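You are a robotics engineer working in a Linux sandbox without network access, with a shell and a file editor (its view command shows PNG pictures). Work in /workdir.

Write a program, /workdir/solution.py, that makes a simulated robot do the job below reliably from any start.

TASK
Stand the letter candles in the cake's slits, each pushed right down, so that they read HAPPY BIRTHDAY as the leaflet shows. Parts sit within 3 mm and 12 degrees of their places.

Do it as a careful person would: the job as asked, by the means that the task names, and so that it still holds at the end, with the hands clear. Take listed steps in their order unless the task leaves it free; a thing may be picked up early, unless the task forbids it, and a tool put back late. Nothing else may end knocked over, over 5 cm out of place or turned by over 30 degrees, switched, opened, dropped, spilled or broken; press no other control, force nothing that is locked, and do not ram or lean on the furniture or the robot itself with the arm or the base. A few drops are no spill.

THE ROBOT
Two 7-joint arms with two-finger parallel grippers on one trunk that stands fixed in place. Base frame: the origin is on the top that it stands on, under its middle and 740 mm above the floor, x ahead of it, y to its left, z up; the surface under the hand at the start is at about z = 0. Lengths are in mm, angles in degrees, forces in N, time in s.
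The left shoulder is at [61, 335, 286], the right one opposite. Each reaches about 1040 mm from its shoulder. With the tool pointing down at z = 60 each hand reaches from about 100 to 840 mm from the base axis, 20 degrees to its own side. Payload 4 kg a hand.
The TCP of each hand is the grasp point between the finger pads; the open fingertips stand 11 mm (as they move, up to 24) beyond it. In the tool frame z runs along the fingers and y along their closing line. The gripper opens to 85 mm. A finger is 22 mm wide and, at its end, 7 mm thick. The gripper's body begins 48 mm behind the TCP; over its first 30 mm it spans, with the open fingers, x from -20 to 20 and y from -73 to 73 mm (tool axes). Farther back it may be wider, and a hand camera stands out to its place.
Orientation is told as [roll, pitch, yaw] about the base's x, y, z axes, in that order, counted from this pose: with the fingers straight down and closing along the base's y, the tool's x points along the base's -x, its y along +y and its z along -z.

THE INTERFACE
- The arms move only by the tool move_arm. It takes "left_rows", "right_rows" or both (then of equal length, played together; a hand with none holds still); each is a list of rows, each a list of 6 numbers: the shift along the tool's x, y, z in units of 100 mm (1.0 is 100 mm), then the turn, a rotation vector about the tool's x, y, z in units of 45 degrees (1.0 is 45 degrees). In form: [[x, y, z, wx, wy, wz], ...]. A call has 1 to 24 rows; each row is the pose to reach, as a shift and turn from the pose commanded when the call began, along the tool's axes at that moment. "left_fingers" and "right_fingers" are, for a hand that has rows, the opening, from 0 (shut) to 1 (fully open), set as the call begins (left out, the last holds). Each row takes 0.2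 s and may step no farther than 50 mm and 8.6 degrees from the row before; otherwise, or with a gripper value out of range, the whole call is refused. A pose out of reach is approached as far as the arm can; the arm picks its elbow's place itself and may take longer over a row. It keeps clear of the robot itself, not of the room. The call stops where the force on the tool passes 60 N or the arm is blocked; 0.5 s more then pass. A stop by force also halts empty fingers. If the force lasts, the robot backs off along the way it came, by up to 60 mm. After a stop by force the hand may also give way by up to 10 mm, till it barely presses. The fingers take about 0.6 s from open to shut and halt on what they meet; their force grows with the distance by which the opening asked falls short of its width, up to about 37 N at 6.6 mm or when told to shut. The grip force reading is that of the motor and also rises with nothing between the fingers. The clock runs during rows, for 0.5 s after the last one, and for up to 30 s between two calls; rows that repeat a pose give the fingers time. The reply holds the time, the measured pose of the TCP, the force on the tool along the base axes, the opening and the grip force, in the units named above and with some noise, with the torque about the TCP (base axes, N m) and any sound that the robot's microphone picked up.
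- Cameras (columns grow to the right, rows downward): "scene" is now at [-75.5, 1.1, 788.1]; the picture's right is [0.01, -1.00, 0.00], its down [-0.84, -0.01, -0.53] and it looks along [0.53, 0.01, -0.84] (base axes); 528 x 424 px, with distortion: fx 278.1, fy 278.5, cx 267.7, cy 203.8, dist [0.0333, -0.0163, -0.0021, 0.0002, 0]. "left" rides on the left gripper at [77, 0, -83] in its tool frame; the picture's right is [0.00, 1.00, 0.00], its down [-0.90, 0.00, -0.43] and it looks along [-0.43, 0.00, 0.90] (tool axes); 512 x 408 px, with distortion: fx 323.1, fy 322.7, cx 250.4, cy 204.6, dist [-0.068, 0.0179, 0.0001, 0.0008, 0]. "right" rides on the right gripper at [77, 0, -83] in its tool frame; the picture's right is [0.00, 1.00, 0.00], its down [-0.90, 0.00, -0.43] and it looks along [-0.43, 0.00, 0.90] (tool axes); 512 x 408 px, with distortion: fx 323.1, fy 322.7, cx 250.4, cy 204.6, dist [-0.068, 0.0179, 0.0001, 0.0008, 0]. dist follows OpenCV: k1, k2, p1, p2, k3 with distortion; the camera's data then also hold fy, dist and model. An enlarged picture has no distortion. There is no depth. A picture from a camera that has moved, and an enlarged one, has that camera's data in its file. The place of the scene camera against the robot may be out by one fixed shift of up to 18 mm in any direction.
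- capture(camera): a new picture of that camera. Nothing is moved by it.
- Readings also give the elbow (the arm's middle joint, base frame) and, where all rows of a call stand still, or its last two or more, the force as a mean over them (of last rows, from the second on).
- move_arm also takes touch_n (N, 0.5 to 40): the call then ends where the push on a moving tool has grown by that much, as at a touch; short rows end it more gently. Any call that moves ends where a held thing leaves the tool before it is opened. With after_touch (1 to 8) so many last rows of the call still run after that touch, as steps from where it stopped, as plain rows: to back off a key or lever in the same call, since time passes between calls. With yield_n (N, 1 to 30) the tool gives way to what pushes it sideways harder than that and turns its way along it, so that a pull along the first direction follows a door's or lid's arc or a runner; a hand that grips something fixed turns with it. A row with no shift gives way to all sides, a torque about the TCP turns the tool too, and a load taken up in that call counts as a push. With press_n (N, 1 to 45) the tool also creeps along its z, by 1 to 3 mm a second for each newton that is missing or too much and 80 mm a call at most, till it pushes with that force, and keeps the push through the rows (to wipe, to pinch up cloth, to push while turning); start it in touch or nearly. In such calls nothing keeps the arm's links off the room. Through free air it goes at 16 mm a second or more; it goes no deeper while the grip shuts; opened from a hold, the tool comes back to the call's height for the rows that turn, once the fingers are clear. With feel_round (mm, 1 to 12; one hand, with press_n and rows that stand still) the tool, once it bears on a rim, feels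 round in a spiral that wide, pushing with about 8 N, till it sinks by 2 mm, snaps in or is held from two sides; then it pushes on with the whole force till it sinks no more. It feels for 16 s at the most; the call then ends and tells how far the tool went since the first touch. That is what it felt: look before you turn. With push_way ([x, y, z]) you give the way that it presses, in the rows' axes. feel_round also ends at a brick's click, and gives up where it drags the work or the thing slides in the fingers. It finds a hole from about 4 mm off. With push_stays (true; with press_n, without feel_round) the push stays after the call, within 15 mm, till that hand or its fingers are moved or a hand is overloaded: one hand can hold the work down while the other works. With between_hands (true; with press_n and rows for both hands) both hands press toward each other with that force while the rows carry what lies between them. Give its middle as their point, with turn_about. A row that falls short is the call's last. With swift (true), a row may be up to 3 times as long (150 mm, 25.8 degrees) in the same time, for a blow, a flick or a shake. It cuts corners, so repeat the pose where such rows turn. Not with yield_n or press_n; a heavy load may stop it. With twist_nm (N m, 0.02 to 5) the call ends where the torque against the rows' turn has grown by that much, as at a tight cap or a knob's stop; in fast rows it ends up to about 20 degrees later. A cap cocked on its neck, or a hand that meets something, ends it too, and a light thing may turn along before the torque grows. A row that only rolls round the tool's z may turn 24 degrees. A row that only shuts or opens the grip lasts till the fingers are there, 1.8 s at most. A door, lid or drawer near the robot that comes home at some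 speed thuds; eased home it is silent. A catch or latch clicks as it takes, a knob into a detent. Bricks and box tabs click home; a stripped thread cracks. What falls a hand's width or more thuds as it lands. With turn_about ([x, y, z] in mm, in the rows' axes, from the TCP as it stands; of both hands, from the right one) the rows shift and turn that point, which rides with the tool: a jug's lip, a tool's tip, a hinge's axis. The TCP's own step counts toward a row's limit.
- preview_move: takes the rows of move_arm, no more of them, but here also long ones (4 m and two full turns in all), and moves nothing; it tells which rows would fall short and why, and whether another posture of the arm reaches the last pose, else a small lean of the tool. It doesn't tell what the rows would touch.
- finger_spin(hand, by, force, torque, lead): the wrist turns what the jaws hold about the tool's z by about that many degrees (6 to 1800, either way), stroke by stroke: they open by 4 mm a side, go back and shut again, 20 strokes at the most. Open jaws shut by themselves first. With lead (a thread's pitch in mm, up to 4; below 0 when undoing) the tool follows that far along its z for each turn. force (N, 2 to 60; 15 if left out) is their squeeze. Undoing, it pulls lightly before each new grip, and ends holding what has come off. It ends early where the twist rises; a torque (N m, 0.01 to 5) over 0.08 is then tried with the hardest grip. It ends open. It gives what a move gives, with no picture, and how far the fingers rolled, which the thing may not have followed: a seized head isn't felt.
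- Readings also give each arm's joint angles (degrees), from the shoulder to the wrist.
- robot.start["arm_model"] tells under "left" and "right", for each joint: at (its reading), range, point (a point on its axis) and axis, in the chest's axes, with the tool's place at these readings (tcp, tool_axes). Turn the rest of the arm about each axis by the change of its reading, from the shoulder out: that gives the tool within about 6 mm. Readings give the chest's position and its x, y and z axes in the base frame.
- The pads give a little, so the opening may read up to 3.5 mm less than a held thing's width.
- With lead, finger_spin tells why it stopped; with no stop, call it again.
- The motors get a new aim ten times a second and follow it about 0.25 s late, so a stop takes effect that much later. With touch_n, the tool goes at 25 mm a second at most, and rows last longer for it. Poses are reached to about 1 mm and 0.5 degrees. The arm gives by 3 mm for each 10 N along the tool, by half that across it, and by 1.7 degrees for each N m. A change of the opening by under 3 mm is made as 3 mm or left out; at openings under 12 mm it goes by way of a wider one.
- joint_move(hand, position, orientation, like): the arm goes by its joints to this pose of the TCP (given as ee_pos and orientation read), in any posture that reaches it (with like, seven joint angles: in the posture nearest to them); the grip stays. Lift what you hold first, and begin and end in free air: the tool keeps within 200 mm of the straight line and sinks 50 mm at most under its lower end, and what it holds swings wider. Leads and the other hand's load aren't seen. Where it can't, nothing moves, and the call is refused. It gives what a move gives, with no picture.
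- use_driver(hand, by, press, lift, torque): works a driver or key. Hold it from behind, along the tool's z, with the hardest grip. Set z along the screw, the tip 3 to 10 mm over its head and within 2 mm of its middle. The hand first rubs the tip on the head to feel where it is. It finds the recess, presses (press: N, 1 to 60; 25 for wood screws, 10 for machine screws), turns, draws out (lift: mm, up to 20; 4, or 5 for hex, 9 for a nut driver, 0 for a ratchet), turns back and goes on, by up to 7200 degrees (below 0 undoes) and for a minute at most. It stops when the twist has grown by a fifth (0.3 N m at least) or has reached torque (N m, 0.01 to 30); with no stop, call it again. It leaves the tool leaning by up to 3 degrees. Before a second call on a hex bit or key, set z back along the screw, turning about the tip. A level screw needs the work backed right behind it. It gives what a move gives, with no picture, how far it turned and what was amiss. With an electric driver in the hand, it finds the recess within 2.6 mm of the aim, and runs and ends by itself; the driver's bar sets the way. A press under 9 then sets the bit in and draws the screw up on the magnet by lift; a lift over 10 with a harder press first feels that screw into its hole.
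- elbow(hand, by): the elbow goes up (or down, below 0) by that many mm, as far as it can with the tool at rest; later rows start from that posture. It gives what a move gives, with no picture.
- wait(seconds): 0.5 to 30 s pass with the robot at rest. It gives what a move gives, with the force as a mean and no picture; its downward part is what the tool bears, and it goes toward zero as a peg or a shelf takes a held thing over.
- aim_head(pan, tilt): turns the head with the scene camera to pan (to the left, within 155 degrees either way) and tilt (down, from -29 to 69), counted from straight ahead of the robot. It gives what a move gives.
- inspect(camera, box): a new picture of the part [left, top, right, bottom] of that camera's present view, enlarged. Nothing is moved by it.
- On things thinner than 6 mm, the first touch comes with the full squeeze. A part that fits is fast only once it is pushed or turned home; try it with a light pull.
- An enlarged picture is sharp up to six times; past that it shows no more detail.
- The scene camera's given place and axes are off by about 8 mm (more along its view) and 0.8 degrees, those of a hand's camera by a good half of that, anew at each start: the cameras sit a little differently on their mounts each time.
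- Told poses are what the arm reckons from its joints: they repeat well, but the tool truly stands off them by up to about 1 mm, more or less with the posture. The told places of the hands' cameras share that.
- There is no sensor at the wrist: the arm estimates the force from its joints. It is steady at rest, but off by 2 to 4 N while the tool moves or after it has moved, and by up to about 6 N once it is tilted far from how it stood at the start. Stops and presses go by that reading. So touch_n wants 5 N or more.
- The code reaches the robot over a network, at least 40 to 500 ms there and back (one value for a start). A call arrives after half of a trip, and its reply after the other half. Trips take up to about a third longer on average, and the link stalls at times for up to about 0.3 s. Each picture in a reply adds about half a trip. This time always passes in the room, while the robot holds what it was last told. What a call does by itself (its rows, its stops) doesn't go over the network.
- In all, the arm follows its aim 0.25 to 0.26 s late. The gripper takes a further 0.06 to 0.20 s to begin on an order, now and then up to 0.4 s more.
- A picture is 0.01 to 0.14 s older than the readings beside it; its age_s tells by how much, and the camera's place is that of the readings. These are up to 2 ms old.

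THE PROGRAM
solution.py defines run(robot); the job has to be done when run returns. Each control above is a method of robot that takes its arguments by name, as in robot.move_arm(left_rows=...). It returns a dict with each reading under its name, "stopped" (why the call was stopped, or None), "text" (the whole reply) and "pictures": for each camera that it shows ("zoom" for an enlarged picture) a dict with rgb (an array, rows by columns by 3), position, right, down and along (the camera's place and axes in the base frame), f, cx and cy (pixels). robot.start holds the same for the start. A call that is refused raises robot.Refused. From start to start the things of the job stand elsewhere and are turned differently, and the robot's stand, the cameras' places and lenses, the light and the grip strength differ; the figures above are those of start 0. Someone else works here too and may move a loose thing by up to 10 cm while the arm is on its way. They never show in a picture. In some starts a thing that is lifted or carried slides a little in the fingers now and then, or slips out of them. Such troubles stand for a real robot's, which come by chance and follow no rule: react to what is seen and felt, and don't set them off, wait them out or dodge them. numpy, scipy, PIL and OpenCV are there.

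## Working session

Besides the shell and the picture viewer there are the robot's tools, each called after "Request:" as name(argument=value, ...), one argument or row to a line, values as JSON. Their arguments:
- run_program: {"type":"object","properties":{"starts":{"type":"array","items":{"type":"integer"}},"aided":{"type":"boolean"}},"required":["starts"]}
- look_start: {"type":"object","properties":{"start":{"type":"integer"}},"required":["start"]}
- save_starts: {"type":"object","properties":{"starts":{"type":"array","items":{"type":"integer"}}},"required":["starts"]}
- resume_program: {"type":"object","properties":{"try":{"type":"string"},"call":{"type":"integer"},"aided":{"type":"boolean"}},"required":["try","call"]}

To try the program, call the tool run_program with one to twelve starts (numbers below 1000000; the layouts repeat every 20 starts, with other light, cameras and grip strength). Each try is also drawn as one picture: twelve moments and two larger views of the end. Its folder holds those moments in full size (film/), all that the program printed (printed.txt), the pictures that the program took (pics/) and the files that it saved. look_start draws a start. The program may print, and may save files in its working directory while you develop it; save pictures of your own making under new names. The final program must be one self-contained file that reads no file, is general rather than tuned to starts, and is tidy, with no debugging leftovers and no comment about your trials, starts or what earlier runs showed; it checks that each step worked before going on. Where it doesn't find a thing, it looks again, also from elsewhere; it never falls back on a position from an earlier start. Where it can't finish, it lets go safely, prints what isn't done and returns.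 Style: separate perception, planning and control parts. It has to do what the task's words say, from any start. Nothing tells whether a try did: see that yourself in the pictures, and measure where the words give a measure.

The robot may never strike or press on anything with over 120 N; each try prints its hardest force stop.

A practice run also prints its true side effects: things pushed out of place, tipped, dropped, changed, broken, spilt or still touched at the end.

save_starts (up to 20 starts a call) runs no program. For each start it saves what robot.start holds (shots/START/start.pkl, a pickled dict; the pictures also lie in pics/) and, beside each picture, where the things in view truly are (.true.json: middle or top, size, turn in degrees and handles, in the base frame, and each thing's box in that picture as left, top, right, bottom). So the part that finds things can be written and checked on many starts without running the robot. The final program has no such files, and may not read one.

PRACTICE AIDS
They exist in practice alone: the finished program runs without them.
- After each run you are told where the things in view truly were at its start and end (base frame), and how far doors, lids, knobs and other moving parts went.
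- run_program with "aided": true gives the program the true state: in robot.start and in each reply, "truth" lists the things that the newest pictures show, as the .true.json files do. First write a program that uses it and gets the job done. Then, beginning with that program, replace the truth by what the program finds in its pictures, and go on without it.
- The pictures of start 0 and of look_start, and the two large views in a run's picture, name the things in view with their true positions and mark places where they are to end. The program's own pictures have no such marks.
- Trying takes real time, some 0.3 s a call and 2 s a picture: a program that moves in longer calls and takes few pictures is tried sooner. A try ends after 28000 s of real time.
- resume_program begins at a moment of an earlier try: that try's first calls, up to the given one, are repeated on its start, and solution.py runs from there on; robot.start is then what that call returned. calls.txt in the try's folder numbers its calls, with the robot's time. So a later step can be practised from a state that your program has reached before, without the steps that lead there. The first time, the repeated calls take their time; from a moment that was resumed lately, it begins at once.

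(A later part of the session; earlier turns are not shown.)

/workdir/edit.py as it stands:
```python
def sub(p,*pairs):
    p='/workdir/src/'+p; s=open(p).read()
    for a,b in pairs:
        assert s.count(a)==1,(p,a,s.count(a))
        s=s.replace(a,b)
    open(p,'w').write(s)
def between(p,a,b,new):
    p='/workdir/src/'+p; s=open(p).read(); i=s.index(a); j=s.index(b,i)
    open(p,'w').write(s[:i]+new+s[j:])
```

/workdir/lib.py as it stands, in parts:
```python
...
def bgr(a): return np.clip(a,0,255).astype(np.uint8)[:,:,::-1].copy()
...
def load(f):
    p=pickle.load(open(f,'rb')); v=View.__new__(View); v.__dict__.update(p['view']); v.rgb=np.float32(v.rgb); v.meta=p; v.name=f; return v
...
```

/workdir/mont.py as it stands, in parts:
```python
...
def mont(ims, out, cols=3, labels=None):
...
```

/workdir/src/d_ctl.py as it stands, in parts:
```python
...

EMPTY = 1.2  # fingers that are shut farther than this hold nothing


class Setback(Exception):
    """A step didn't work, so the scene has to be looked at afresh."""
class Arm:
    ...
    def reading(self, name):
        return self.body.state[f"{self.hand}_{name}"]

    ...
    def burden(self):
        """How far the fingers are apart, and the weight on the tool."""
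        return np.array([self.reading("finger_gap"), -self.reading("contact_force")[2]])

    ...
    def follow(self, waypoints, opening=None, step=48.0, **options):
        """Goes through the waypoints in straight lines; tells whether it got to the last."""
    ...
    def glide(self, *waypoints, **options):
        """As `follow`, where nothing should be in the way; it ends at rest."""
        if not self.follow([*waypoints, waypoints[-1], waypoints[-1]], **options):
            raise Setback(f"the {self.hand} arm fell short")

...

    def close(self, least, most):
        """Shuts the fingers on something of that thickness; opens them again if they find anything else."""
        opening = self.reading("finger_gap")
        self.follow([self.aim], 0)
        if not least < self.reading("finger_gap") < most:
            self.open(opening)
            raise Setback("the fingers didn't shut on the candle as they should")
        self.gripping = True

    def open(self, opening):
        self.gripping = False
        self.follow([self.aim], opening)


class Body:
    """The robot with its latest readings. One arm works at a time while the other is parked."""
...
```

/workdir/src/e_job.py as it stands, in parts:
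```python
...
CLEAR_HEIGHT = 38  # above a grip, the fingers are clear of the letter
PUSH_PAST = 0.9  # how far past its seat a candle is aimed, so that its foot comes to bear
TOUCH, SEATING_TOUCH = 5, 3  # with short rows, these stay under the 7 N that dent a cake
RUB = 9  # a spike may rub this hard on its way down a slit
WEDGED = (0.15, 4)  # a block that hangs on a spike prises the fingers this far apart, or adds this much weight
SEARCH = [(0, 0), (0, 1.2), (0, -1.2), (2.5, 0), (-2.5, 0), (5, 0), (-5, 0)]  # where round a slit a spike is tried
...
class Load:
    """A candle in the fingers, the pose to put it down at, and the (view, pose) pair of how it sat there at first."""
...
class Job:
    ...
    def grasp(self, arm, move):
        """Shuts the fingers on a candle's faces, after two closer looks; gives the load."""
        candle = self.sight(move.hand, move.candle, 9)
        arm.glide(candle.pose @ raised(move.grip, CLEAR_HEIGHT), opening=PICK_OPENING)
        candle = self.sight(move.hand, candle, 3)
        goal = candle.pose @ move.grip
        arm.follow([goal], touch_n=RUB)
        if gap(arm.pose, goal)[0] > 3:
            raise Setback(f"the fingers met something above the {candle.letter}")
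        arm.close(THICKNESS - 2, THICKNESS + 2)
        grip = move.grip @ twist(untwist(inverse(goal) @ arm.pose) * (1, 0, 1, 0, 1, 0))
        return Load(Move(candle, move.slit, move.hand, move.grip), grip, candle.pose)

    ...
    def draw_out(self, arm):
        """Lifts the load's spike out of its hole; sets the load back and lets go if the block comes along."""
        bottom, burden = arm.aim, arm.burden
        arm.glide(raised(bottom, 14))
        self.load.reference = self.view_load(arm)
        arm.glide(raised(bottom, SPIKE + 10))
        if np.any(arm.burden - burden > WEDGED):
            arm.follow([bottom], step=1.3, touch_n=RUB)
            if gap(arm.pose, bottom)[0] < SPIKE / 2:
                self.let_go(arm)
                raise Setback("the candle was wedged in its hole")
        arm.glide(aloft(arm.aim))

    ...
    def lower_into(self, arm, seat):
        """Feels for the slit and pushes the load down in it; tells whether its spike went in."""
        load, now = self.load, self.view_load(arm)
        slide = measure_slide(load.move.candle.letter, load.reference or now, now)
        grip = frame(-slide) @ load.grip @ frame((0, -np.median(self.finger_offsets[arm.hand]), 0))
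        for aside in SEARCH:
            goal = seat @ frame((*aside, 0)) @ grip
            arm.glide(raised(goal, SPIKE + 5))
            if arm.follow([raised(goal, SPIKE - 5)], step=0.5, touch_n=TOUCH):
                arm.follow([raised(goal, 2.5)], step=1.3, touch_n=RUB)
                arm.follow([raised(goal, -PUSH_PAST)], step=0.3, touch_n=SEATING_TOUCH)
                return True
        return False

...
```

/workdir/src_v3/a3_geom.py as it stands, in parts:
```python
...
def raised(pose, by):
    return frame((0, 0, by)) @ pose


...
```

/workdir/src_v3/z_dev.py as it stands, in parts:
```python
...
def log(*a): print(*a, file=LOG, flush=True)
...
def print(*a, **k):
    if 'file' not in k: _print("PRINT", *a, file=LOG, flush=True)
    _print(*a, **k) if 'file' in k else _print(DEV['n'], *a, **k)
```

```bash
cd /workdir; cat > t53.py <<'E'
import re,glob,numpy as np
np.set_printoptions(precision=1,suppress=True,linewidth=200)
R=[]
for f in sorted(glob.glob('runs/01[2-9]*/log.txt')+glob.glob('runs/02*/log.txt')):
    M=[];who=''
    for l in open(f):
        m=re.search(r'===== (.*)',l)
        if m: who=m[1]
        m=re.match(r'(\d+) (move_arm|joint_move) (\w+) t=\S+ (\[.*?\]) (\[.*?\]) J\[.*?\] F(\[.*?\]) g=([\d.]+) ?(.*)',l)
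        if m: M.append((int(m[1]),eval(m[4])[2],eval(m[6]),bool(m[8].strip())))
        m=re.match(r'   lowered to \[(.*?)\] fingers (\S+) (\S+)',l)
        if m: R.append((f[5:-8],who,np.array(m[1].split(),float),M[-4:],m[2],m[3]))
print(len(R))
S=np.array([[x[3] for x in r[3]] for r in R]); print('stops',S.sum(0))
F=np.array([[x[2][2] for x in r[3]] for r in R]); print(np.percentile(F-F[:,:1],[1,5,50,95,99,100],axis=0))
z=np.array([r[2][2] for r in R]); print(np.percentile(z,[0,1,5,25,50,75,95,99,100]))
for r in R:
    if r[3][2][3] or r[3][2][2][2]-r[3][0][2][2]>3 or r[3][3][2][2]-r[3][0][2][2]>5.5: print(r[0],r[1],r[2][:3],[(x[0],x[1],x[2][2],int(x[3])) for x in r[3]],r[4],r[5])
E
python t53.py; grep -h "insertion took" runs/01[2-9]*/log.txt runs/02*/log.txt | wc -l;  grep "insertion took" runs/01[2-9]*/log.txt runs/02*/log.txt | cut -c1-120
```

```text
462
stops [  1   3  10 119]
[[ 0.  -2.5 -1.9 -1.7]
 [ 0.  -1.7 -1.4 -0.6]
 [ 0.   0.2  0.4  3.6]
 [ 0.   2.   2.5  9.4]
 [ 0.   3.2  4.5 12. ]
 [ 0.   4.1 15.8 21.1]]
[-2.  -1.3 -0.9 -0.2  0.   0.3  1.8  7.4 23.3]
012_start108 1 A right side 1 lean 10 [-0.2  0.3  0.1] [(56, 179.6, -0.3, 0), (58, 131.4, 0.3, 0), (61, 122.1, 3.2, 0), (62, 96.6, 8.1, 0)] 0.08 0.0
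012_start108 4 Y right side -1 lean -5 [-0.2  0.  -0.1] [(96, 179.6, 0.0, 0), (98, 131.7, 2.3, 0), (101, 122.2, 3.2, 0), (102, 96.3, 8.4, 0)] 0.4 0.3
012_start108 2 P right side -1 lean -5 [-0.2  0.   0.2] [(116, 180.4, 0.0, 0), (118, 131.2, 2.6, 0), (121, 121.7, 2.0, 0), (122, 96.2, 9.0, 0)] 0.55 0.6
012_start108 7 R left side 1 lean 10 [ 0.8  0.6 -0.5] [(160, 179.8, -1.2, 0), (162, 131.3, -0.7, 0), (165, 122.1, -2.6, 0), (166, 96.0, 8.2, 0)] 0.3 0.4
012_start108 6 I right side 1 lean 15 [ 0.2 -0.1  0. ] [(182, 180.5, 0.1, 0), (184, 131.5, 1.1, 0), (187, 122.3, 1.5, 0), (188, 96.6, 9.8, 0)] 0.4 -0.1
012_start108 5 B right side -1 lean -15 [ 0.5 -0.   0.4] [(202, 180.2, 1.7, 0), (204, 131.6, 0.0, 0), (207, 122.4, 1.6, 0), (208, 96.8, 11.6, 0)] 0.45 0.4
012_start108 10 D left side 1 lean -15 [-0.   0.2 -0.1] [(226, 180.2, -1.7, 0), (228, 131.9, -1.6, 0), (231, 123.2, -1.8, 0), (232, 97.0, 3.9, 0)] 0.18 0.1
012_start108 9 H right side -1 lean -10 [ 0.5 -0.3 -1.2] [(270, 180.3, 0.4, 0), (272, 132.2, 0.2, 0), (275, 123.1, 3.2, 0), (276, 95.8, 6.1, 0)] 0.45 0.05
012_start108 11 A right side -1 lean -0 [-0.3 -0.8  0.2] [(290, 179.9, 1.4, 0), (292, 131.0, 1.2, 0), (295, 121.8, 2.4, 0), (296, 96.1, 12.0, 0)] 0.55 0.7
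012_start109 1 A right side 1 lean 5 [ 0.4 -0.1  0.7] [(62, 180.0, 1.0, 0), (64, 131.7, 1.6, 0), (67, 122.1, 2.4, 0), (68, 96.9, 8.0, 0)] -0.12 0.0
012_start109 0 H right side -1 lean -5 [-0.   0.5 -0.5] [(82, 180.1, 0.6, 0), (84, 131.3, 1.7, 0), (87, 123.0, 3.1, 0), (88, 96.3, 7.4, 0)] -0.1 0.05
012_start109 4 Y right side -1 lean -5 [ 0.1  1.  -0.7] [(123, 180.2, -0.1, 0), (125, 131.8, 0.8, 0), (128, 122.0, 1.7, 0), (129, 95.7, 7.3, 0)] -0.2 -0.35
012_start109 6 I right side 1 lean -0 [-0.2  0.3  0.2] [(166, 179.8, 1.2, 0), (168, 130.3, 2.7, 0), (171, 121.6, 3.1, 0), (172, 95.5, 7.5, 0)] -0.22 -0.35
012_start109 7 R right side -1 lean -5 [-0.2  0.6 -0.6] [(186, 180.2, 0.8, 0), (188, 131.2, 1.0, 0), (191, 122.9, 1.0, 0), (192, 95.9, 7.9, 0)] -0.22 0.0
012_start109 5 B right side -1 lean -10 [ 0.3  0.3 -0. ] [(206, 180.1, 1.3, 0), (208, 131.8, 2.7, 0), (211, 124.0, 1.1, 0), (212, 97.2, 8.0, 0)] -0.22 -0.1
012_start109 8 T right side -1 lean 15 [-0.4  0.6  0.4] [(247, 180.1, 1.3, 0), (249, 131.6, 0.1, 0), (252, 122.2, 1.7, 0), (253, 97.0, 7.4, 0)] -0.2 -0.2
012_start109 12 Y right side 1 lean -25 [-0.3  0.  -0.6] [(308, 180.2, -0.5, 0), (310, 131.4, 0.8, 0), (313, 122.6, 3.1, 0), (314, 95.8, 8.2, 0)] -0.2 -0.3
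012_start110 1 A right side 1 lean 15 [0.3 0.4 0.3] [(56, 180.5, 0.2, 0), (58, 131.7, 1.5, 0), (61, 122.7, 2.2, 0), (62, 96.8, 10.6, 0)] 0.2 0.1
012_start110 4 Y right side -1 lean -0 [-0.1  0.1  0.1] [(96, 180.0, 0.2, 0), (98, 131.2, 0.2, 0), (101, 122.0, 0.3, 0), (102, 96.2, 9.6, 0)] 0.33 0.4
012_start110 3 P right side -1 lean 15 [-0.2 -0.4 -0. ] [(136, 179.7, -0.5, 0), (138, 131.6, 0.7, 0), (141, 122.4, 0.1, 0), (142, 96.7, 5.8, 0)] 0.38 0.7
012_start110 7 R right side -1 lean -5 [-0.5 -0.2 -0.3] [(156, 179.9, 0.0, 0), (158, 132.2, 0.4, 0), (161, 122.7, 0.0, 0), (162, 96.6, 6.2, 0)] 0.38 0.75
012_start110 6 I right side 1 lean 15 [0.1 0.4 0.3] [(176, 180.0, 0.7, 0), (178, 132.1, 1.3, 0), (181, 122.8, 0.6, 0), (182, 97.3, 10.4, 0)] 0.38 0.15
012_start110 5 B right side -1 lean -15 [-0.2 -0.2  0.1] [(196, 180.0, 0.8, 0), (198, 132.1, 2.1, 0), (201, 123.1, 1.3, 0), (202, 97.6, 6.4, 0)] 0.38 0.4
012_start110 8 T left side 1 lean -25 [-0.3  0.   0.1] [(240, 180.0, -0.4, 0), (242, 131.9, -1.1, 0), (245, 123.0, -0.7, 0), (246, 96.9, 6.1, 0)] 0.05 0.1
012_start110 11 A right side -1 lean 5 [ 0.1 -0.4  0.1] [(284, 180.2, -0.2, 0), (286, 131.5, 0.3, 0), (289, 123.1, 0.7, 0), (290, 96.9, 11.0, 0)] 0.38 0.45
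012_start111 1 A left side 1 lean 5 [0.2 0.6 0.1] [(81, 179.7, -0.5, 0), (83, 131.5, -0.7, 0), (86, 122.2, 1.3, 0), (87, 96.2, 6.0, 0)] 0.6 0.65
012_start111 6 I right side 1 lean -0 [-0.2  0.1  0.3] [(176, 179.5, 0.1, 0), (178, 130.3, 1.1, 0), (181, 120.9, 1.7, 0), (182, 95.5, 8.2, 0)] 0.0 -0.2
012_start111 7 R right side 1 lean 10 [0.1 0.1 0. ] [(196, 179.8, 0.2, 0), (198, 131.4, -0.5, 0), (201, 122.8, 2.3, 0), (202, 96.1, 8.6, 0)] 0.0 -0.05
012_start111 10 D right side 1 lean 5 [-0.2  0.   0. ] [(237, 180.0, 0.0, 0), (239, 131.0, 1.2, 0), (242, 121.9, 1.5, 0), (243, 96.1, 7.4, 0)] 0.0 -0.1
012_start111 9 H right side -1 lean -5 [-0.3  0.3  0.1] [(257, 179.5, 1.5, 0), (259, 131.7, -1.0, 0), (262, 122.3, 2.6, 0), (263, 96.5, 9.5, 0)] -0.02 -0.05
012_start111 8 T left side 1 lean -15 [0.3 0.4 0.1] [(281, 180.2, 0.3, 0), (283, 132.0, 0.4, 0), (286, 123.3, -0.2, 0), (287, 97.3, 7.4, 0)] 0.48 0.25
012_start111 12 Y right side 1 lean 15 [0.1 0.3 0.1] [(324, 179.7, 0.9, 0), (326, 132.3, 0.3, 0), (329, 122.8, 1.0, 0), (330, 97.0, 7.9, 0)] 0.0 -0.25
012_start112 0 H left side 1 lean -5 [-0.5 -0.4  0.2] [(85, 179.1, -0.9, 0), (87, 131.2, -0.6, 0), (90, 122.1, -0.5, 0), (91, 96.2, 5.1, 0)] -0.15 0.0
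012_start112 10 D right side 1 lean 10 [-0.1  0.1  0.3] [(235, 179.9, 0.6, 0), (237, 131.9, 1.3, 0), (240, 122.4, 2.5, 0), (241, 96.9, 11.9, 0)] -0.02 0.0
012_start112 8 T left side 1 lean -20 [-0.1 -0.1  0.4] [(279, 180.4, -0.1, 0), (281, 132.2, 1.8, 0), (284, 122.8, 0.4, 0), (285, 97.5, 8.7, 0)] -0.33 -0.45
012_start112 11 A left side 1 lean 15 [ 0.4 -0.2  0.1] [(299, 179.9, -1.2, 0), (301, 132.4, -1.1, 0), (304, 122.6, -0.8, 0), (305, 97.0, 5.1, 0)] -0.33 -0.15
012_start113 3 P left side 1 lean -25 [-0.6  0.5 -0.3] [(141, 179.9, -2.9, 0), (143, 131.5, -2.0, 0), (146, 123.1, -1.7, 0), (147, 96.3, 6.5, 0)] 0.12 -0.1
012_start113 6 I left side 1 lean -5 [0.2 0.2 0.8] [(161, 180.2, -2.1, 0), (163, 130.7, -1.3, 0), (166, 121.4, -2.2, 0), (167, 96.4, 9.8, 0)] 0.1 0.1
012_start113 10 D left side 1 lean -5 [0.2 0.1 0.5] [(229, 180.5, -1.6, 0), (231, 131.0, -2.4, 0), (234, 121.9, -1.1, 0), (235, 96.4, 6.5, 0)] 0.1 -0.2
012_start113 8 T left side 1 lean -15 [0.1 0.4 0.7] [(249, 180.0, -1.1, 0), (251, 132.1, -1.3, 0), (254, 122.1, -0.4, 0), (255, 97.2, 8.7, 0)] 0.1 -0.1
012_start113 11 A right side -1 lean -15 [ 0.   0.3 -0.2] [(293, 179.6, -0.2, 0), (295, 131.7, -0.4, 0), (298, 123.0, 0.4, 0), (299, 96.5, 6.8, 0)] -0.2 -0.05
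012_start113 12 Y left side 1 lean -25 [-0.2  0.1  0.1] [(316, 180.0, -1.7, 0), (318, 131.5, -1.8, 0), (321, 122.8, -2.4, 0), (322, 96.8, 4.7, 0)] 0.1 0.05
012_start114 1 A left side 1 lean 5 [ 0.6  0.2 -0. ] [(78, 179.9, 0.3, 0), (80, 131.0, 0.0, 0), (83, 122.1, -1.1, 0), (84, 96.1, 7.9, 0)] 0.05 0.35
012_start114 2 P left side 1 lean -0 [0.5 0.1 0.3] [(98, 179.6, 0.3, 0), (100, 130.6, 0.3, 0), (103, 121.3, 0.9, 0), (104, 95.8, 6.6, 0)] 0.05 0.5
012_start114 4 Y left side 1 lean -0 [ 0.2 -0.  -0. ] [(118, 179.8, -2.2, 0), (120, 130.1, -0.8, 0), (123, 121.3, 0.2, 0), (124, 95.5, 5.1, 0)] 0.0 0.25
012_start114 3 P right side 1 lean -0 [-0.   0.3 -0.2] [(141, 180.4, -0.5, 0), (143, 130.4, -0.1, 0), (146, 121.4, -0.5, 0), (147, 95.5, 7.2, 0)] 0.43 0.25
012_start114 7 R right side 1 lean 5 [ 0.3  0.4 -0.2] [(182, 179.6, -0.1, 0), (184, 130.9, -0.2, 0), (187, 121.5, -2.8, 0), (188, 95.8, 6.5, 0)] 0.45 0.3
012_start114 5 B right side 1 lean 15 [ 0.8  0.1 -0.7] [(202, 179.8, 0.1, 0), (204, 131.8, -0.7, 0), (207, 122.7, 1.1, 0), (208, 95.9, 8.0, 0)] 0.43 0.2
012_start114 10 D right side 1 lean -0 [ 0.2  0.  -0.3] [(223, 179.8, -1.9, 0), (225, 130.4, -0.6, 0), (228, 122.1, -0.2, 0), (229, 95.5, 5.4, 0)] 0.4 -0.2
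012_start114 8 T left side 1 lean -5 [0.2 0.2 0.2] [(267, 180.3, -0.4, 0), (269, 130.8, -0.1, 0), (272, 121.8, 0.1, 0), (273, 96.1, 6.6, 0)] 0.08 0.5
012_start114 11 A right side 1 lean -0 [ 0.8  0.3 -0.2] [(291, 180.2, -0.7, 0), (293, 130.9, 0.7, 0), (296, 121.6, 1.2, 0), (297, 95.7, 6.8, 0)] 0.45 0.1
012_start117 7 R left side 1 lean 5 [-0.5  0.3  0.4] [(171, 179.7, -0.4, 0), (173, 131.5, 0.7, 0), (176, 122.6, 1.1, 0), (177, 96.7, 5.4, 0)] 0.45 0.35
012_start117 6 I right side 1 lean -0 [ 0.  -0.4  0.7] [(216, 180.3, 1.9, 0), (218, 130.6, 3.2, 0), (221, 121.3, 2.5, 0), (222, 96.6, 7.7, 0)] 0.4 0.55
012_start117 8 T right side 1 lean -10 [ 0.1 -0.4  0.1] [(258, 179.6, 2.2, 0), (260, 132.3, 2.4, 0), (263, 122.9, 2.9, 0), (264, 97.1, 9.2, 0)] 0.35 0.25
013_start200 1 A right side 1 lean -0 [ 0.1  0.2 -0.2] [(64, 179.6, 0.7, 0), (66, 130.1, 0.6, 0), (69, 121.3, 1.1, 0), (70, 94.8, 6.4, 0)] -0.12 -0.25
013_start200 0 H left side 1 lean -0 [-0.   1.1 -0.6] [(88, 180.2, 0.0, 0), (90, 130.5, 0.3, 0), (93, 121.6, 0.8, 0), (94, 95.0, 6.2, 0)] 0.82 0.85
013_start200 4 Y left side 1 lean -0 [ 0.1  1.  -0.3] [(129, 179.4, -0.4, 0), (131, 130.8, 1.1, 0), (134, 121.4, 1.3, 0), (135, 95.0, 5.3, 0)] 0.9 1.1
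013_start200 7 R left side 1 lean -0 [0.4 1.3 0. ] [(170, 179.6, -0.3, 0), (172, 130.5, 0.0, 0), (175, 121.6, 0.3, 0), (176, 95.6, 5.5, 0)] 0.92 1.2
013_start200 10 D right side 1 lean -0 [-0.1 -0.1  0.1] [(236, 179.6, 0.8, 0), (238, 131.1, 2.6, 0), (241, 122.4, 4.1, 0), (242, 96.0, 8.1, 0)] -0.18 -0.2
013_start200 8 T right side 1 lean -10 [-0.2 -0.1 -0.3] [(256, 179.4, -0.1, 0), (258, 132.0, 1.5, 0), (261, 122.6, 1.9, 0), (262, 96.3, 6.9, 0)] -0.22 -0.25
013_start200 9 H right side -1 lean -10 [-0.3 -0.  -0.1] [(277, 180.3, -0.4, 0), (279, 131.8, 0.4, 0), (282, 122.7, 0.5, 0), (283, 97.1, 6.8, 0)] -0.18 0.5
013_start200 12 Y right side 1 lean -15 [ 0.1 -0.2 -2. ] [(297, 179.6, 1.5, 0), (299, 131.6, 1.6, 0), (302, 123.4, 0.7, 0), (303, 94.8, 8.3, 0)] -0.18 0.0
013_start201 1 A right side 1 lean -0 [-0.   0.1  0.3] [(61, 179.7, 0.3, 0), (63, 130.7, 0.4, 0), (66, 121.5, 0.4, 0), (67, 95.8, 7.5, 0)] 0.2 0.25
013_start201 0 H left side 1 lean -0 [-0.4  0.   0.2] [(85, 179.9, 1.0, 0), (87, 130.4, 1.1, 0), (90, 121.8, 0.9, 0), (91, 95.9, 7.1, 0)] 0.08 -0.2
013_start201 4 Y left side 1 lean -0 [ 0.1  0.1 -0.2] [(106, 180.4, 0.4, 0), (108, 130.6, 0.3, 0), (111, 122.1, 0.7, 0), (112, 95.6, 7.6, 0)] 0.12 0.05
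013_start201 3 P left side 1 lean -5 [-0.3  0.1 -0. ] [(147, 180.2, -0.1, 0), (149, 131.3, 0.5, 0), (152, 122.5, 0.0, 0), (153, 96.4, 8.5, 0)] -0.02 -0.1
013_start201 7 R left side 1 lean -0 [-0.3  0.   0.3] [(168, 179.2, 0.7, 0), (170, 130.8, 1.2, 0), (173, 121.5, 1.2, 0), (174, 96.0, 7.1, 0)] 0.0 -0.05
013_start201 8 T left side 1 lean -5 [-0.2 -0.  -0.1] [(252, 179.7, 1.1, 0), (254, 131.1, 1.4, 0), (257, 121.9, 1.5, 0), (258, 96.0, 7.6, 0)] 0.08 -0.35
013_start201 10 D left side 1 lean -5 [-0.3  0.   0.4] [(272, 180.0, 1.3, 0), (274, 131.5, 0.6, 0), (277, 122.4, -0.3, 0), (278, 96.7, 8.4, 0)] 0.08 -0.35
013_start201 6 I left side 1 lean 5 [2.3 0.3 1.3] [(348, 119.0, 1.5, 1), (349, 121.9, 1.5, 0), (350, 100.5, 1.9, 1), (351, 97.4, 17.4, 0)] 0.08 0.25
013_start201 7 R left side 1 lean 5 [-0.5  0.1 10.5] [(374, 130.9, 1.8, 0), (377, 123.4, 2.7, 0), (378, 108.0, 2.0, 1), (379, 106.9, 2.5, 1)] 0.05 -0.25
013_start201 6 I left side 1 lean 5 [-0.2  0.2 -0.9] [(395, 131.7, 1.3, 0), (398, 122.0, 2.6, 0), (399, 98.0, 5.5, 0), (400, 95.5, 15.4, 0)] 0.05 -0.1
013_start201 6 I right side 1 lean 5 [ 2.  -0.1  1.5] [(429, 123.1, 1.5, 0), (430, 119.2, 2.2, 1), (431, 122.7, 0.8, 0), (432, 98.0, 9.7, 0)] 0.32 0.7
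013_start201 11 A right side 1 lean -0 [-0.2 -0.2  0.1] [(448, 130.6, 1.0, 0), (451, 121.2, 1.5, 0), (452, 99.3, 7.3, 0), (453, 95.5, 3.6, 1)] 0.4 0.4
013_start201 6 I left side -1 lean -5 [-0.8 -0.2  2.2] [(475, 131.5, 0.2, 0), (478, 121.9, 1.2, 0), (479, 98.4, 16.0, 0), (480, 98.4, 3.8, 1)] 0.05 0.05
013_start201 12 Y left side 1 lean -0 [ 0.5 -0.1  3. ] [(502, 130.0, 1.2, 0), (505, 121.2, 0.5, 0), (506, 98.2, 2.2, 1), (507, 98.1, 1.0, 1)] 0.05 -0.35
013_start201 11 A left side 1 lean -0 [-0.3  0.   4.5] [(528, 131.1, 2.0, 0), (531, 121.3, 1.2, 0), (532, 100.8, 2.2, 1), (533, 100.3, 2.6, 1)] 0.02 0.0
013_start201 12 Y left side 1 lean -0 [ 0.3 -0.2  0.6] [(554, 130.5, 1.3, 0), (557, 121.3, 1.5, 0), (558, 97.8, 0.9, 1), (559, 95.8, 10.8, 0)] 0.02 0.0
013_start201 11 A left side 1 lean -0 [-1.1  0.6  7.9] [(575, 130.4, 1.1, 0), (578, 121.3, 1.5, 0), (579, 104.3, -0.1, 1), (580, 103.4, 1.2, 1)] 0.0 -0.25
013_start201 6 I left side -1 lean -5 [-1.   0.2  1.7] [(602, 131.2, 0.7, 0), (605, 122.4, 1.4, 0), (606, 100.6, 4.3, 1), (607, 98.2, 6.7, 0)] 0.02 0.05
013_start202 1 A left side 1 lean 10 [ 0.2  0.8 -0. ] [(82, 180.2, -1.9, 0), (84, 132.0, -1.2, 0), (87, 122.6, -0.2, 0), (88, 96.6, 4.2, 0)] 0.62 0.75
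013_start202 3 P right side 1 lean -0 [-0.5  0.2 -0.1] [(149, 179.5, 1.9, 0), (151, 130.4, 1.2, 0), (154, 121.9, 1.1, 0), (155, 95.1, 10.1, 0)] -0.13 -0.3
013_start202 7 R left side 1 lean -0 [0.2 0.9 0.2] [(178, 180.0, 0.0, 0), (180, 130.4, 0.3, 0), (183, 121.6, 0.2, 0), (184, 95.6, 7.3, 0)] 0.55 0.5
013_start202 5 B left side 1 lean 15 [ 0.4  0.8 -0. ] [(198, 180.3, -0.9, 0), (200, 131.6, 0.0, 0), (203, 122.7, 0.0, 0), (204, 96.8, 7.8, 0)] 0.52 0.3
013_start202 6 I right side 1 lean 5 [-0.1  0.2  0.1] [(222, 179.5, 2.1, 0), (224, 131.0, 0.7, 0), (227, 121.8, 1.7, 0), (228, 96.1, 8.1, 0)] 0.05 0.05
013_start202 10 D right side 1 lean -0 [-0.2  0.2  0. ] [(243, 180.1, 1.7, 0), (245, 130.9, 1.5, 0), (248, 121.6, 1.9, 0), (249, 95.6, 9.3, 0)] 0.05 -0.2
013_start202 9 H right side -1 lean -5 [0.3 0.  0.3] [(263, 180.6, 2.7, 0), (265, 131.4, 2.7, 0), (268, 122.7, 2.3, 0), (269, 97.0, 11.4, 0)] 0.08 0.4
013_start202 12 Y right side 1 lean 5 [0.2 0.4 0.1] [(325, 179.8, 2.7, 0), (327, 131.3, 0.7, 0), (330, 122.2, 0.9, 0), (331, 96.2, 11.3, 0)] 0.15 0.2
013_start203 1 A right side 1 lean 15 [-0.2 -0.5  0.1] [(57, 180.1, -1.2, 0), (59, 131.9, 1.4, 0), (62, 122.6, 1.0, 0), (63, 97.0, 5.7, 0)] -0.22 -0.4
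013_start203 0 H right side 1 lean 15 [-0.3  0.  -0.4] [(77, 180.0, -1.1, 0), (79, 131.8, -1.6, 0), (82, 123.4, 0.3, 0), (83, 96.5, 5.6, 0)] -0.3 -0.65
013_start203 2 P right side 1 lean -15 [-0.6 -0.2 -0.1] [(117, 179.3, -0.4, 0), (119, 132.5, -0.4, 0), (122, 123.0, -0.2, 0), (123, 97.0, 5.5, 0)] -0.25 -0.3
013_start203 3 P right side 1 lean 10 [-0.4 -0.4 -0. ] [(137, 180.1, -1.4, 0), (139, 131.6, -0.5, 0), (142, 122.2, -0.2, 0), (143, 96.2, 4.2, 0)] -0.15 -0.1
013_start203 6 I right side 1 lean 15 [-0.1 -0.3  0. ] [(177, 180.0, -0.2, 0), (179, 131.7, -0.7, 0), (182, 122.9, -0.9, 0), (183, 96.6, 5.9, 0)] -0.18 -0.35
013_start215 4 Y right side 1 lean 10 [-0.   0.2  0.4] [(101, 180.4, 0.8, 0), (103, 131.6, 0.0, 0), (106, 122.6, 0.8, 0), (107, 97.0, 7.6, 0)] 0.18 0.4
013_start215 7 R left side 1 lean 15 [ 0.5 -0.3  0.1] [(165, 180.1, -0.6, 0), (167, 131.6, 1.0, 0), (170, 123.3, 1.1, 0), (171, 96.9, 5.6, 0)] -0.35 -0.35
013_start215 6 I left side 1 lean -10 [0.1 0.2 0.1] [(185, 180.0, 0.4, 0), (187, 132.2, -1.8, 0), (190, 123.1, -0.4, 0), (191, 97.2, 10.1, 0)] -0.35 -0.3
013_start215 5 B right side -1 lean -25 [ 0.  -0.3  0.3] [(209, 179.7, -0.2, 0), (211, 131.9, -1.5, 0), (214, 123.2, -0.3, 0), (215, 97.1, 7.6, 0)] 0.18 -0.2
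013_start215 8 T left side 1 lean -20 [ 0.3  0.  -0.2] [(253, 180.1, -0.8, 0), (255, 132.1, -0.3, 0), (258, 123.5, -0.9, 0), (259, 97.0, 5.4, 0)] -0.33 -0.3
013_start215 11 A left side 1 lean -15 [-0.1 -0.7 -0.1] [(301, 180.5, -1.6, 0), (303, 131.8, -0.4, 0), (306, 122.3, -1.0, 0), (307, 96.4, 7.4, 0)] -0.33 -0.45
013_start216 0 H left side 1 lean -0 [ 0.1  0.9 -0.8] [(62, 179.9, -0.3, 0), (64, 130.7, -0.3, 0), (67, 121.0, 0.6, 0), (68, 94.7, 5.7, 0)] 0.78 0.6
013_start216 6 I left side 1 lean -10 [-0.2  0.8  0.3] [(189, 180.1, -0.5, 0), (191, 131.3, 0.0, 0), (194, 122.9, 0.0, 0), (195, 96.7, 6.1, 0)] 0.75 0.6
013_start216 8 T left side 1 lean -5 [0.1 0.7 0.2] [(229, 181.0, 0.4, 0), (231, 131.3, -1.2, 0), (234, 122.0, -0.5, 0), (235, 96.2, 8.1, 0)] 0.78 0.8
013_start216 12 Y left side 1 lean -5 [0.1 1.  0.2] [(293, 180.2, -0.3, 0), (295, 132.0, 1.0, 0), (298, 122.8, 0.9, 0), (299, 97.1, 6.0, 0)] 0.75 0.75
013_start216 11 A right side 1 lean -0 [-0.  -0.2  0.1] [(316, 180.1, 0.8, 0), (318, 130.8, -1.3, 0), (321, 121.6, 0.1, 0), (322, 95.8, 6.9, 0)] -0.05 -0.05
013_start218 2 P left side 1 lean -0 [-0.3 -0.1  0.1] [(102, 180.0, 0.8, 0), (104, 130.8, 1.1, 0), (107, 121.5, 0.9, 0), (108, 95.6, 6.4, 0)] 0.38 0.25
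013_start218 4 Y left side 1 lean -0 [-0.3  0.2 -1. ] [(122, 179.5, -0.1, 0), (124, 130.5, 1.4, 0), (127, 121.9, 1.4, 0), (128, 94.8, 7.0, 0)] 0.38 0.05
013_start218 3 P right side 1 lean -0 [ 0.  -0.4 -0.4] [(144, 179.5, 0.1, 0), (146, 131.0, 2.1, 0), (149, 121.4, 3.2, 0), (150, 95.4, 8.5, 0)] -0.03 0.25
013_start218 6 I right side 1 lean -0 [ 0.6 -0.2 -0.1] [(165, 179.9, -1.3, 0), (167, 131.1, 1.9, 0), (170, 121.6, 3.6, 0), (171, 95.7, 9.6, 0)] 0.08 0.35
013_start218 7 R right side 1 lean 5 [ 0.3 -0.4 -0.1] [(185, 180.2, 0.8, 0), (187, 131.5, 1.7, 0), (190, 121.9, 3.4, 0), (191, 96.1, 11.3, 0)] 0.18 0.25
013_start218 5 B right side 1 lean 10 [ 0.2 -0.3  0.1] [(205, 179.7, 1.8, 0), (207, 132.0, 2.8, 0), (210, 122.4, 2.8, 0), (211, 96.7, 11.1, 0)] 0.18 0.45
013_start218 10 D right side 1 lean -0 [ 0.  -0.3 -0.1] [(226, 179.6, 1.8, 0), (228, 130.9, 2.2, 0), (231, 121.3, 2.1, 0), (232, 95.3, 9.7, 0)] 0.18 0.35
013_start218 9 H right side -1 lean -5 [ 0.4 -0.6  0. ] [(246, 180.0, 1.1, 0), (248, 131.3, 1.4, 0), (251, 122.7, 1.9, 0), (252, 95.9, 9.2, 0)] 0.25 0.6
013_start218 11 A right side 1 lean -0 [ 0.3  0.1 -0.1] [(289, 180.1, 1.0, 0), (291, 131.1, 1.7, 0), (294, 121.8, 2.5, 0), (295, 95.9, 9.1, 0)] 0.25 0.5
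013_start219 1 A right side 1 lean 10 [ 0.3  0.2 -0.1] [(56, 179.8, 0.2, 0), (58, 131.4, -0.2, 0), (61, 122.8, 0.6, 0), (62, 96.7, 9.7, 0)] -0.12 -0.15
013_start219 0 H right side -1 lean -5 [-0.2  0.2  0.1] [(76, 180.1, 0.3, 0), (78, 130.8, -0.5, 0), (81, 121.9, 1.5, 0), (82, 96.1, 6.5, 0)] -0.2 -0.35
013_start219 4 Y right side -1 lean -0 [0.3 0.4 0.1] [(96, 179.9, 0.1, 0), (98, 130.6, 0.0, 0), (101, 121.5, 0.8, 0), (102, 95.7, 7.0, 0)] -0.3 -0.7
013_start219 2 P right side -1 lean -5 [0.3 0.8 0.2] [(116, 180.1, 0.0, 0), (118, 131.6, -0.6, 0), (121, 122.9, 0.3, 0), (122, 96.9, 10.6, 0)] -0.3 -0.25
013_start219 3 P left side 1 lean -10 [0.  0.1 0.4] [(140, 180.1, 0.3, 0), (142, 131.1, -0.1, 0), (145, 122.3, 1.0, 0), (146, 96.5, 6.6, 0)] -0.23 -0.3
013_start219 6 I right side 1 lean 15 [ 0.3 -0.1 -0. ] [(182, 180.3, -0.1, 0), (184, 131.5, 1.4, 0), (187, 122.2, 0.3, 0), (188, 96.7, 12.5, 0)] -0.25 0.05
013_start219 5 B right side -1 lean -10 [-0.2  0.2 -0.2] [(202, 179.9, -0.3, 0), (204, 131.7, -0.2, 0), (207, 122.5, 1.0, 0), (208, 96.5, 5.6, 0)] -0.25 -0.25
013_start219 9 H right side -1 lean -5 [-0.   0.7 -0. ] [(270, 180.0, -0.7, 0), (272, 131.4, -0.1, 0), (275, 122.6, 0.8, 0), (276, 96.3, 11.5, 0)] -0.3 -0.6
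013_start219 11 A right side -1 lean 5 [-0.   0.4 -0.8] [(290, 180.5, -0.5, 0), (292, 131.3, -0.2, 0), (295, 122.3, 0.1, 0), (296, 95.3, 20.6, 0)] -0.38 -0.4
014_start201 0 H left side 1 lean -0 [-0.   0.4  0.1] [(92, 120.6, 1.2, 0), (93, 110.4, 0.4, 0), (94, 97.8, 1.6, 0), (95, 95.9, 8.3, 0)] 0.1 -0.05
014_start201 4 Y left side 1 lean -0 [0.2 0.3 0. ] [(115, 120.8, 1.1, 0), (116, 111.0, 0.5, 0), (117, 98.1, 1.5, 0), (118, 95.7, 10.0, 0)] 0.15 0.05
014_start201 3 P left side 1 lean -5 [-0.   0.2 -0.5] [(160, 120.4, 1.1, 0), (161, 111.5, 0.9, 0), (162, 98.5, 1.1, 0), (163, 95.7, 6.8, 0)] 0.15 -0.2
014_start203 5 B right side -1 lean -25 [-0.1  0.3  1.3] [(218, 121.4, 0.5, 0), (219, 111.6, 1.1, 0), (220, 99.9, 2.1, 1), (221, 98.0, -1.5, 1)] 0.1 0.4
014_start203 11 A left side -1 lean -35 [ 1.2 -0.2 10.6] [(340, 120.9, 0.2, 0), (341, 110.8, -0.4, 0), (342, 106.7, 0.1, 1), (343, 106.5, 0.5, 1)] 0.28 -0.2
014_start219 0 H right side -1 lean -5 [ 0.   0.  -0.3] [(83, 121.7, 0.0, 0), (84, 111.8, 0.9, 0), (85, 99.7, 0.9, 0), (86, 96.3, 6.4, 0)] 0.1 0.1
014_start219 4 Y right side -1 lean -0 [0.1 0.5 0.1] [(105, 121.0, 1.1, 0), (106, 110.9, 0.5, 0), (107, 98.5, 1.8, 0), (108, 95.7, 11.3, 0)] -0.03 -0.15
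014_start219 10 D left side 1 lean -20 [-0.3 -0.1  0. ] [(247, 122.0, 0.7, 0), (248, 111.8, 1.1, 0), (249, 100.3, 0.8, 0), (250, 96.9, 7.0, 0)] -0.15 -0.15
014_start219 8 T left side 1 lean -30 [-0.4 -0.5 -0.4] [(269, 121.2, 1.6, 0), (270, 111.1, 1.2, 0), (271, 100.2, 2.9, 0), (272, 96.2, 8.8, 0)] -0.15 -0.3
018_start2 11 A right side -1 lean -5 [0.1 0.1 0.1] [(499, 121.7, 1.6, 0), (500, 111.6, 1.1, 0), (501, 98.3, 1.5, 0), (502, 96.2, 7.4, 0)] -0.08 0.1
019_start2 5 B right side -1 lean -5 [0.5 0.5 6.1] [(409, 122.2, 1.2, 0), (410, 112.9, 3.3, 0), (411, 102.3, 9.9, 0), (412, 102.4, 7.6, 1)] -0.05 0.05
019_start2 11 A right side -1 lean -5 [0.3 0.2 0.2] [(498, 121.0, 0.1, 0), (499, 111.1, 1.2, 0), (500, 98.7, 2.2, 0), (501, 96.0, 9.8, 0)] -0.02 0.05
019_start6 4 Y right side 1 lean -15 [-0.8 -0.  -0. ] [(140, 121.7, -1.3, 0), (141, 111.7, -1.5, 0), (142, 98.3, 1.2, 0), (143, 96.5, 5.5, 0)] -0.22 -0.1
019_start6 3 P right side -1 lean -5 [-0.5  0.2  1.1] [(207, 120.9, -0.6, 0), (208, 111.2, 0.8, 0), (209, 99.2, 3.2, 0), (210, 97.1, 2.5, 1)] -0.15 0.25
020_start11 6 I left side 1 lean -5 [-0.1  0.6  1.8] [(333, 121.2, 0.6, 0), (334, 111.0, 0.5, 0), (335, 98.9, 1.9, 0), (336, 97.5, 9.9, 0)] 0.0 0.25
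020_start19 3 P left side -1 lean 15 [-0.6  0.   0.3] [(292, 121.7, -1.1, 0), (293, 111.5, 0.4, 0), (294, 99.4, 2.2, 0), (295, 96.9, 1.8, 0)] 0.45 -0.25
020_start19 8 T left side 1 lean -30 [ 0.1  0.6 -0. ] [(463, 121.6, -0.1, 0), (464, 110.6, 0.6, 0), (465, 98.5, 0.2, 0), (466, 96.1, 6.2, 0)] 0.55 0.65
020_start8 7 R right side 1 lean -0 [-0.2  0.1  0.9] [(291, 120.2, 2.9, 0), (292, 110.4, 3.5, 0), (293, 97.7, 1.2, 0), (294, 96.3, 12.0, 0)] -0.02 0.2
021_start11 9 H right side 1 lean -0 [-0.4  1.   0.7] [(492, 120.5, 2.2, 0), (493, 110.9, 2.0, 0), (494, 97.9, 0.8, 0), (495, 96.2, 9.6, 0)] 0.9 0.75
021_start5 12 Y left side 1 lean -25 [ 0.5 -0.   0.2] [(1099, 121.6, -1.3, 0), (1100, 111.0, 0.0, 0), (1101, 98.8, -0.1, 0), (1102, 96.6, 4.8, 0)] 0.05 0.4
022_start11 4 Y right side 1 lean 5 [-0.3  0.4  0. ] [(196, 121.7, 0.8, 0), (197, 111.3, 0.3, 0), (198, 98.8, 1.8, 0), (199, 96.6, 6.8, 0)] 0.6 0.75
022_start17 1 A left side 1 lean -0 [-0.7  0.2  2.9] [(116, 120.0, 0.3, 0), (117, 111.9, 4.4, 0), (118, 98.4, 4.4, 0), (119, 98.3, 6.1, 0)] 0.0 -0.1
022_start17 8 T left side -1 lean -5 [-0.2  0.5  1.9] [(568, 120.7, 0.4, 0), (569, 111.2, 0.6, 0), (570, 98.7, 1.1, 0), (571, 97.9, 10.2, 0)] -0.25 -0.35
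022_start8 0 H right side -1 lean -5 [-0.2  0.3  0.2] [(84, 120.8, 2.7, 0), (85, 111.4, 2.3, 0), (86, 98.7, 3.5, 0), (87, 96.5, 9.2, 0)] -0.28 -0.25
022_start8 2 P left side -1 lean 5 [-4.6 -0.1  6.4] [(210, 120.2, -0.2, 0), (211, 111.0, 0.7, 0), (212, 102.5, -0.8, 1), (213, 102.3, -0.8, 1)] 0.4 0.4
022_start8 8 T left side 1 lean -25 [-0.   0.1 -0.4] [(472, 122.5, -0.3, 0), (473, 112.1, -0.2, 0), (474, 99.5, 1.3, 0), (475, 96.9, 6.2, 0)] 0.3 0.15
027_start308 4 Y right side 1 lean 10 [-0.2  0.2  0.2] [(109, 121.9, -0.9, 0), (110, 111.9, -1.7, 0), (111, 99.6, -1.4, 0), (112, 96.8, 5.0, 0)] 0.08 -0.1
027_start308 5 B right side -1 lean -15 [-0.2  0.1  7. ] [(230, 122.2, -0.9, 0), (231, 112.3, -0.4, 0), (232, 102.9, 6.4, 0), (233, 104.1, 3.9, 1)] 0.38 0.9
17
runs/013_start201/log.txt:PRINT dev: insertion took 10 calls [2.3 0.3 1.3]
runs/013_start201/log.txt:PRINT dev: insertion took 4 calls [-0.5  0.1 10.5]
runs/013_start201/log.txt:PRINT dev: insertion took 4 calls [-0.2  0.2 -0.9]
runs/013_start201/log.txt:PRINT dev: insertion took 9 calls [ 2.  -0.1  1.5]
runs/013_start201/log.txt:PRINT dev: insertion took 4 calls [-0.2 -0.2  0.1]
runs/013_start201/log.txt:PRINT dev: insertion took 4 calls [-0.8 -0.2  2.2]
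runs/013_start201/log.txt:PRINT dev: insertion took 4 calls [ 0.5 -0.1  3. ]
runs/013_start201/log.txt:PRINT dev: insertion took 4 calls [-0.3  0.   4.5]
runs/013_start201/log.txt:PRINT dev: insertion took 4 calls [ 0.3 -0.2  0.6]
runs/013_start201/log.txt:PRINT dev: insertion took 4 calls [-1.1  0.6  7.9]
runs/013_start201/log.txt:PRINT dev: insertion took 4 calls [-1.   0.2  1.7]
runs/017_start0/log.txt:PRINT dev: insertion took 15 calls [-4.8 -0.1 23.3]
runs/018_start2/log.txt:PRINT dev: insertion took 15 calls [-4.4  0.  22.2]
runs/018_start2/log.txt:PRINT dev: insertion took 11 calls [3.1 0.1 3. ]
runs/020_start19/log.txt:PRINT dev: insertion took 7 calls [-0.1  0.4  1.4]
runs/021_start8/log.txt:PRINT dev: insertion took 13 calls [-2.8  0.1  1.7]
runs/022_start8/log.txt:PRINT dev: insertion took 17 calls [-4.6 -0.1  6.4]
```

```bash
cd /workdir; python - <<'E'
s=open('t53.py').read().replace("01[2-9]*","01[5-9]*").split("for r in R:")[0]
exec(s)
d=F[:,3]-F[:,1:3].mean(1); print(np.percentile(d,[5,25,50,75,90,95,99,100]))
print('stopped',np.percentile(d[S[:,3]],[5,25,50,75,90,100]),'not',np.percentile(d[~S[:,3]],[5,25,50,75,90,100]))
print('z stopped',np.percentile(z[S[:,3]],[5,25,50,75,90,100]),'not',np.percentile(z[~S[:,3]],[5,25,50,75,90,100]))
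E
grep -h "stopped in row" runs/027_start308/log.txt | head -1 | cut -c120-; sed -n 1,12p runs/027_start308/log.txt | cut -c1-100 >/dev/null
python - <<'E'
from lib import *
import glob
fs=[f for f in sorted(glob.glob('/workdir/runs/027_start308/v*.pkl')) if 212<=int(f.split('/v')[-1][:3])<=238]
mont([cv2.resize(bgr(load(f).rgb),(384,306)) for f in fs],'/workdir/my/b.png',4,[f.split('/')[-1] for f in fs])
E
```

```text
204
stops [ 0  2  1 83]
[[ 0.  -2.6 -2.3 -2. ]
 [ 0.  -2.  -1.6 -1.2]
 [ 0.   0.1  0.3  1.9]
 [ 0.   2.2  2.4  6.1]
 [ 0.   3.5  4.1  9.3]
 [ 0.   4.1  8.7  9.8]]
[-1.3 -0.7 -0.6 -0.1  0.1  0.4  2.1  7.  23.3]
[-1.   0.3  1.5  3.3  4.8  5.8  8.7  9.7]
stopped [-1.7 -0.4  0.5  1.1  1.8  3.5] not [-0.1  1.4  2.9  4.4  5.8  9.7]
z stopped [-0.2  0.1  0.4  1.3  2.1 23.3] not [-0.6 -0.2  0.   0.2  0.4  2.9]
g=8.2 stopped in row 12 (right hand): the force on the tool changed by as much as was asked; the commanded pose now 
```

View /workdir/my/b.png

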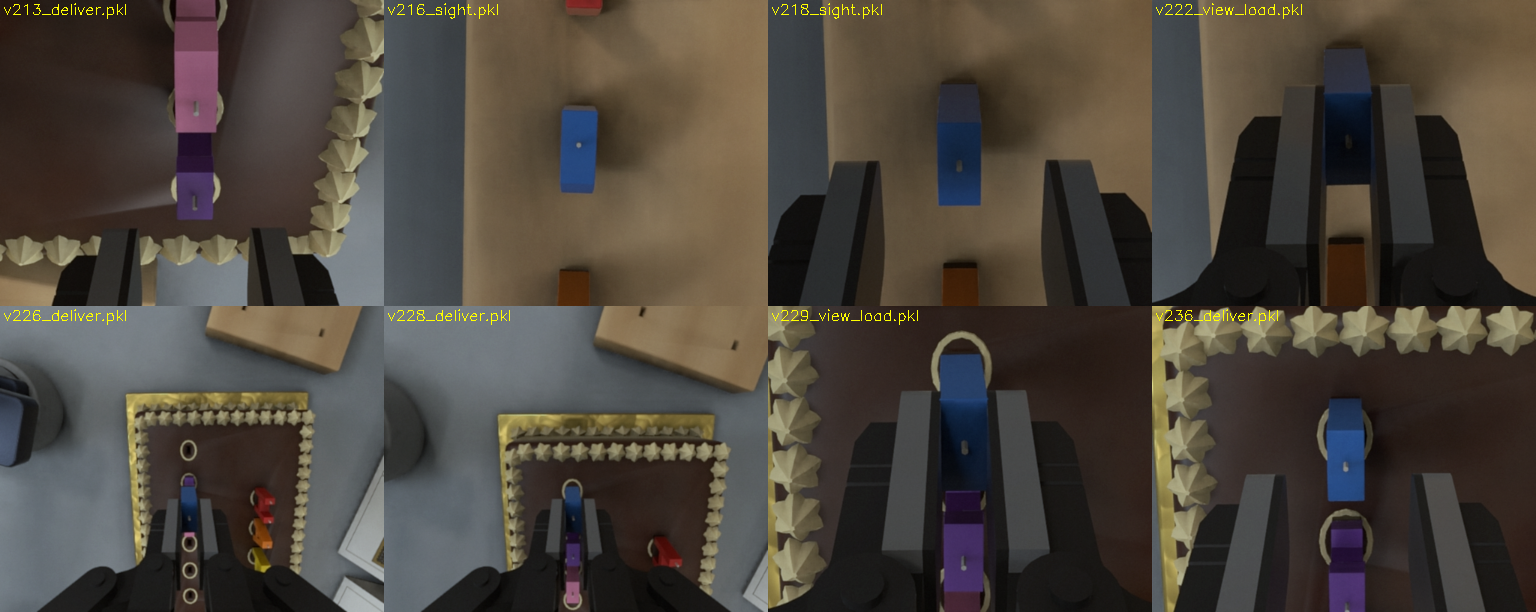

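```bash
cd /workdir; python - <<'E'
from edit import *
sub('d_ctl.py',('''-self.reading("contact_force")[2]])''','''max(0, -self.reading("contact_force")[2])])'''))
sub('e_job.py',('WEDGED = (0.15, 4) ','WEDGED = (0.15, 3.5) '),
('PUSH_PAST = 0.9','PUSH_PAST = 0.7'),
('RUB = 9  # a spike may rub this hard on its way down a slit','BUMP = 9  # a push that tells of something in the way over a block'),
('''arm.follow([goal], touch_n=RUB)''','''arm.follow([goal], touch_n=BUMP)'''),
('''step=1.3, touch_n=RUB)
            if gap''','''step=1.3, touch_n=BUMP)
            if gap'''),
('''                arm.follow([raised(goal, 2.5)], step=1.3, touch_n=RUB)
                arm.follow([raised(goal, -PUSH_PAST)], step=0.3, touch_n=SEATING_TOUCH)
''','''                arm.push_home(goal)
'''))
sub('e_job.py',('''PUSH_PAST = 0.7  # how far past its seat a candle is aimed, so that its foot comes to bear
TOUCH, SEATING_TOUCH = 5, 3  # with short rows, these stay under the 7 N that dent a cake
''',''))
sub('d_ctl.py',('''EMPTY = 1.2  # fingers that are shut farther than this hold nothing
''','''EMPTY = 1.2  # fingers that are shut farther than this hold nothing
PUSH_PAST = 0.7  # how far past its seat a candle is aimed, so that its foot comes to bear
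TOUCH, SEATING_TOUCH = 5, 3  # with short rows, these stay under the 7 N that dent a cake
'''),
('''    def close(self, least, most):''','''    def push_home(self, goal):
        """Pushes a spike down its slit till the letter bears; one that binds is not forced, as it settles when let go."""
        for _ in range(2):
            if self.follow([raised(goal, 2.5)], step=0.6, touch_n=TOUCH):
                self.follow([raised(goal, -PUSH_PAST)], step=0.3, touch_n=SEATING_TOUCH)
                return
            self.follow([raised(self.aim, 1.5)])

    def close(self, least, most):'''))
sub('d_ctl.py',('''"""Pushes a spike down its slit till the letter bears; one that binds is not forced, as it settles when let go."""''','''"""Pushes a spike down its slit till the letter bears. One that binds isn't forced: it settles when let go."""'''))
E
cat > src/z_jam.py <<'E'


def run(robot):
    job = Job.__new__(Job); job.body = Body(robot); arm = job.body.arms['right']
    job.view_load = lambda arm: None
    top = arm.aim
    call = job.body.call
    def spy(name, **a):
        r = call(name, **a); print('  ', r['right_ee_pos'], r['right_contact_force'], r['right_finger_gap'], (r['stopped'] or '')[:30]); return r
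    job.body.call = spy
    for k in range(4):
        job.load = Load(None, None, None); arm.gripping = True
        try:
            job.draw_out(arm); print('came free'); break
        except Setback as s:
            print('setback', s)
        arm.glide(raised(top, 38), opening=26); arm.follow([top], touch_n=9); arm.close(6, 10)
E
./build.sh z_jam
```

```text
1485 solution.py
```

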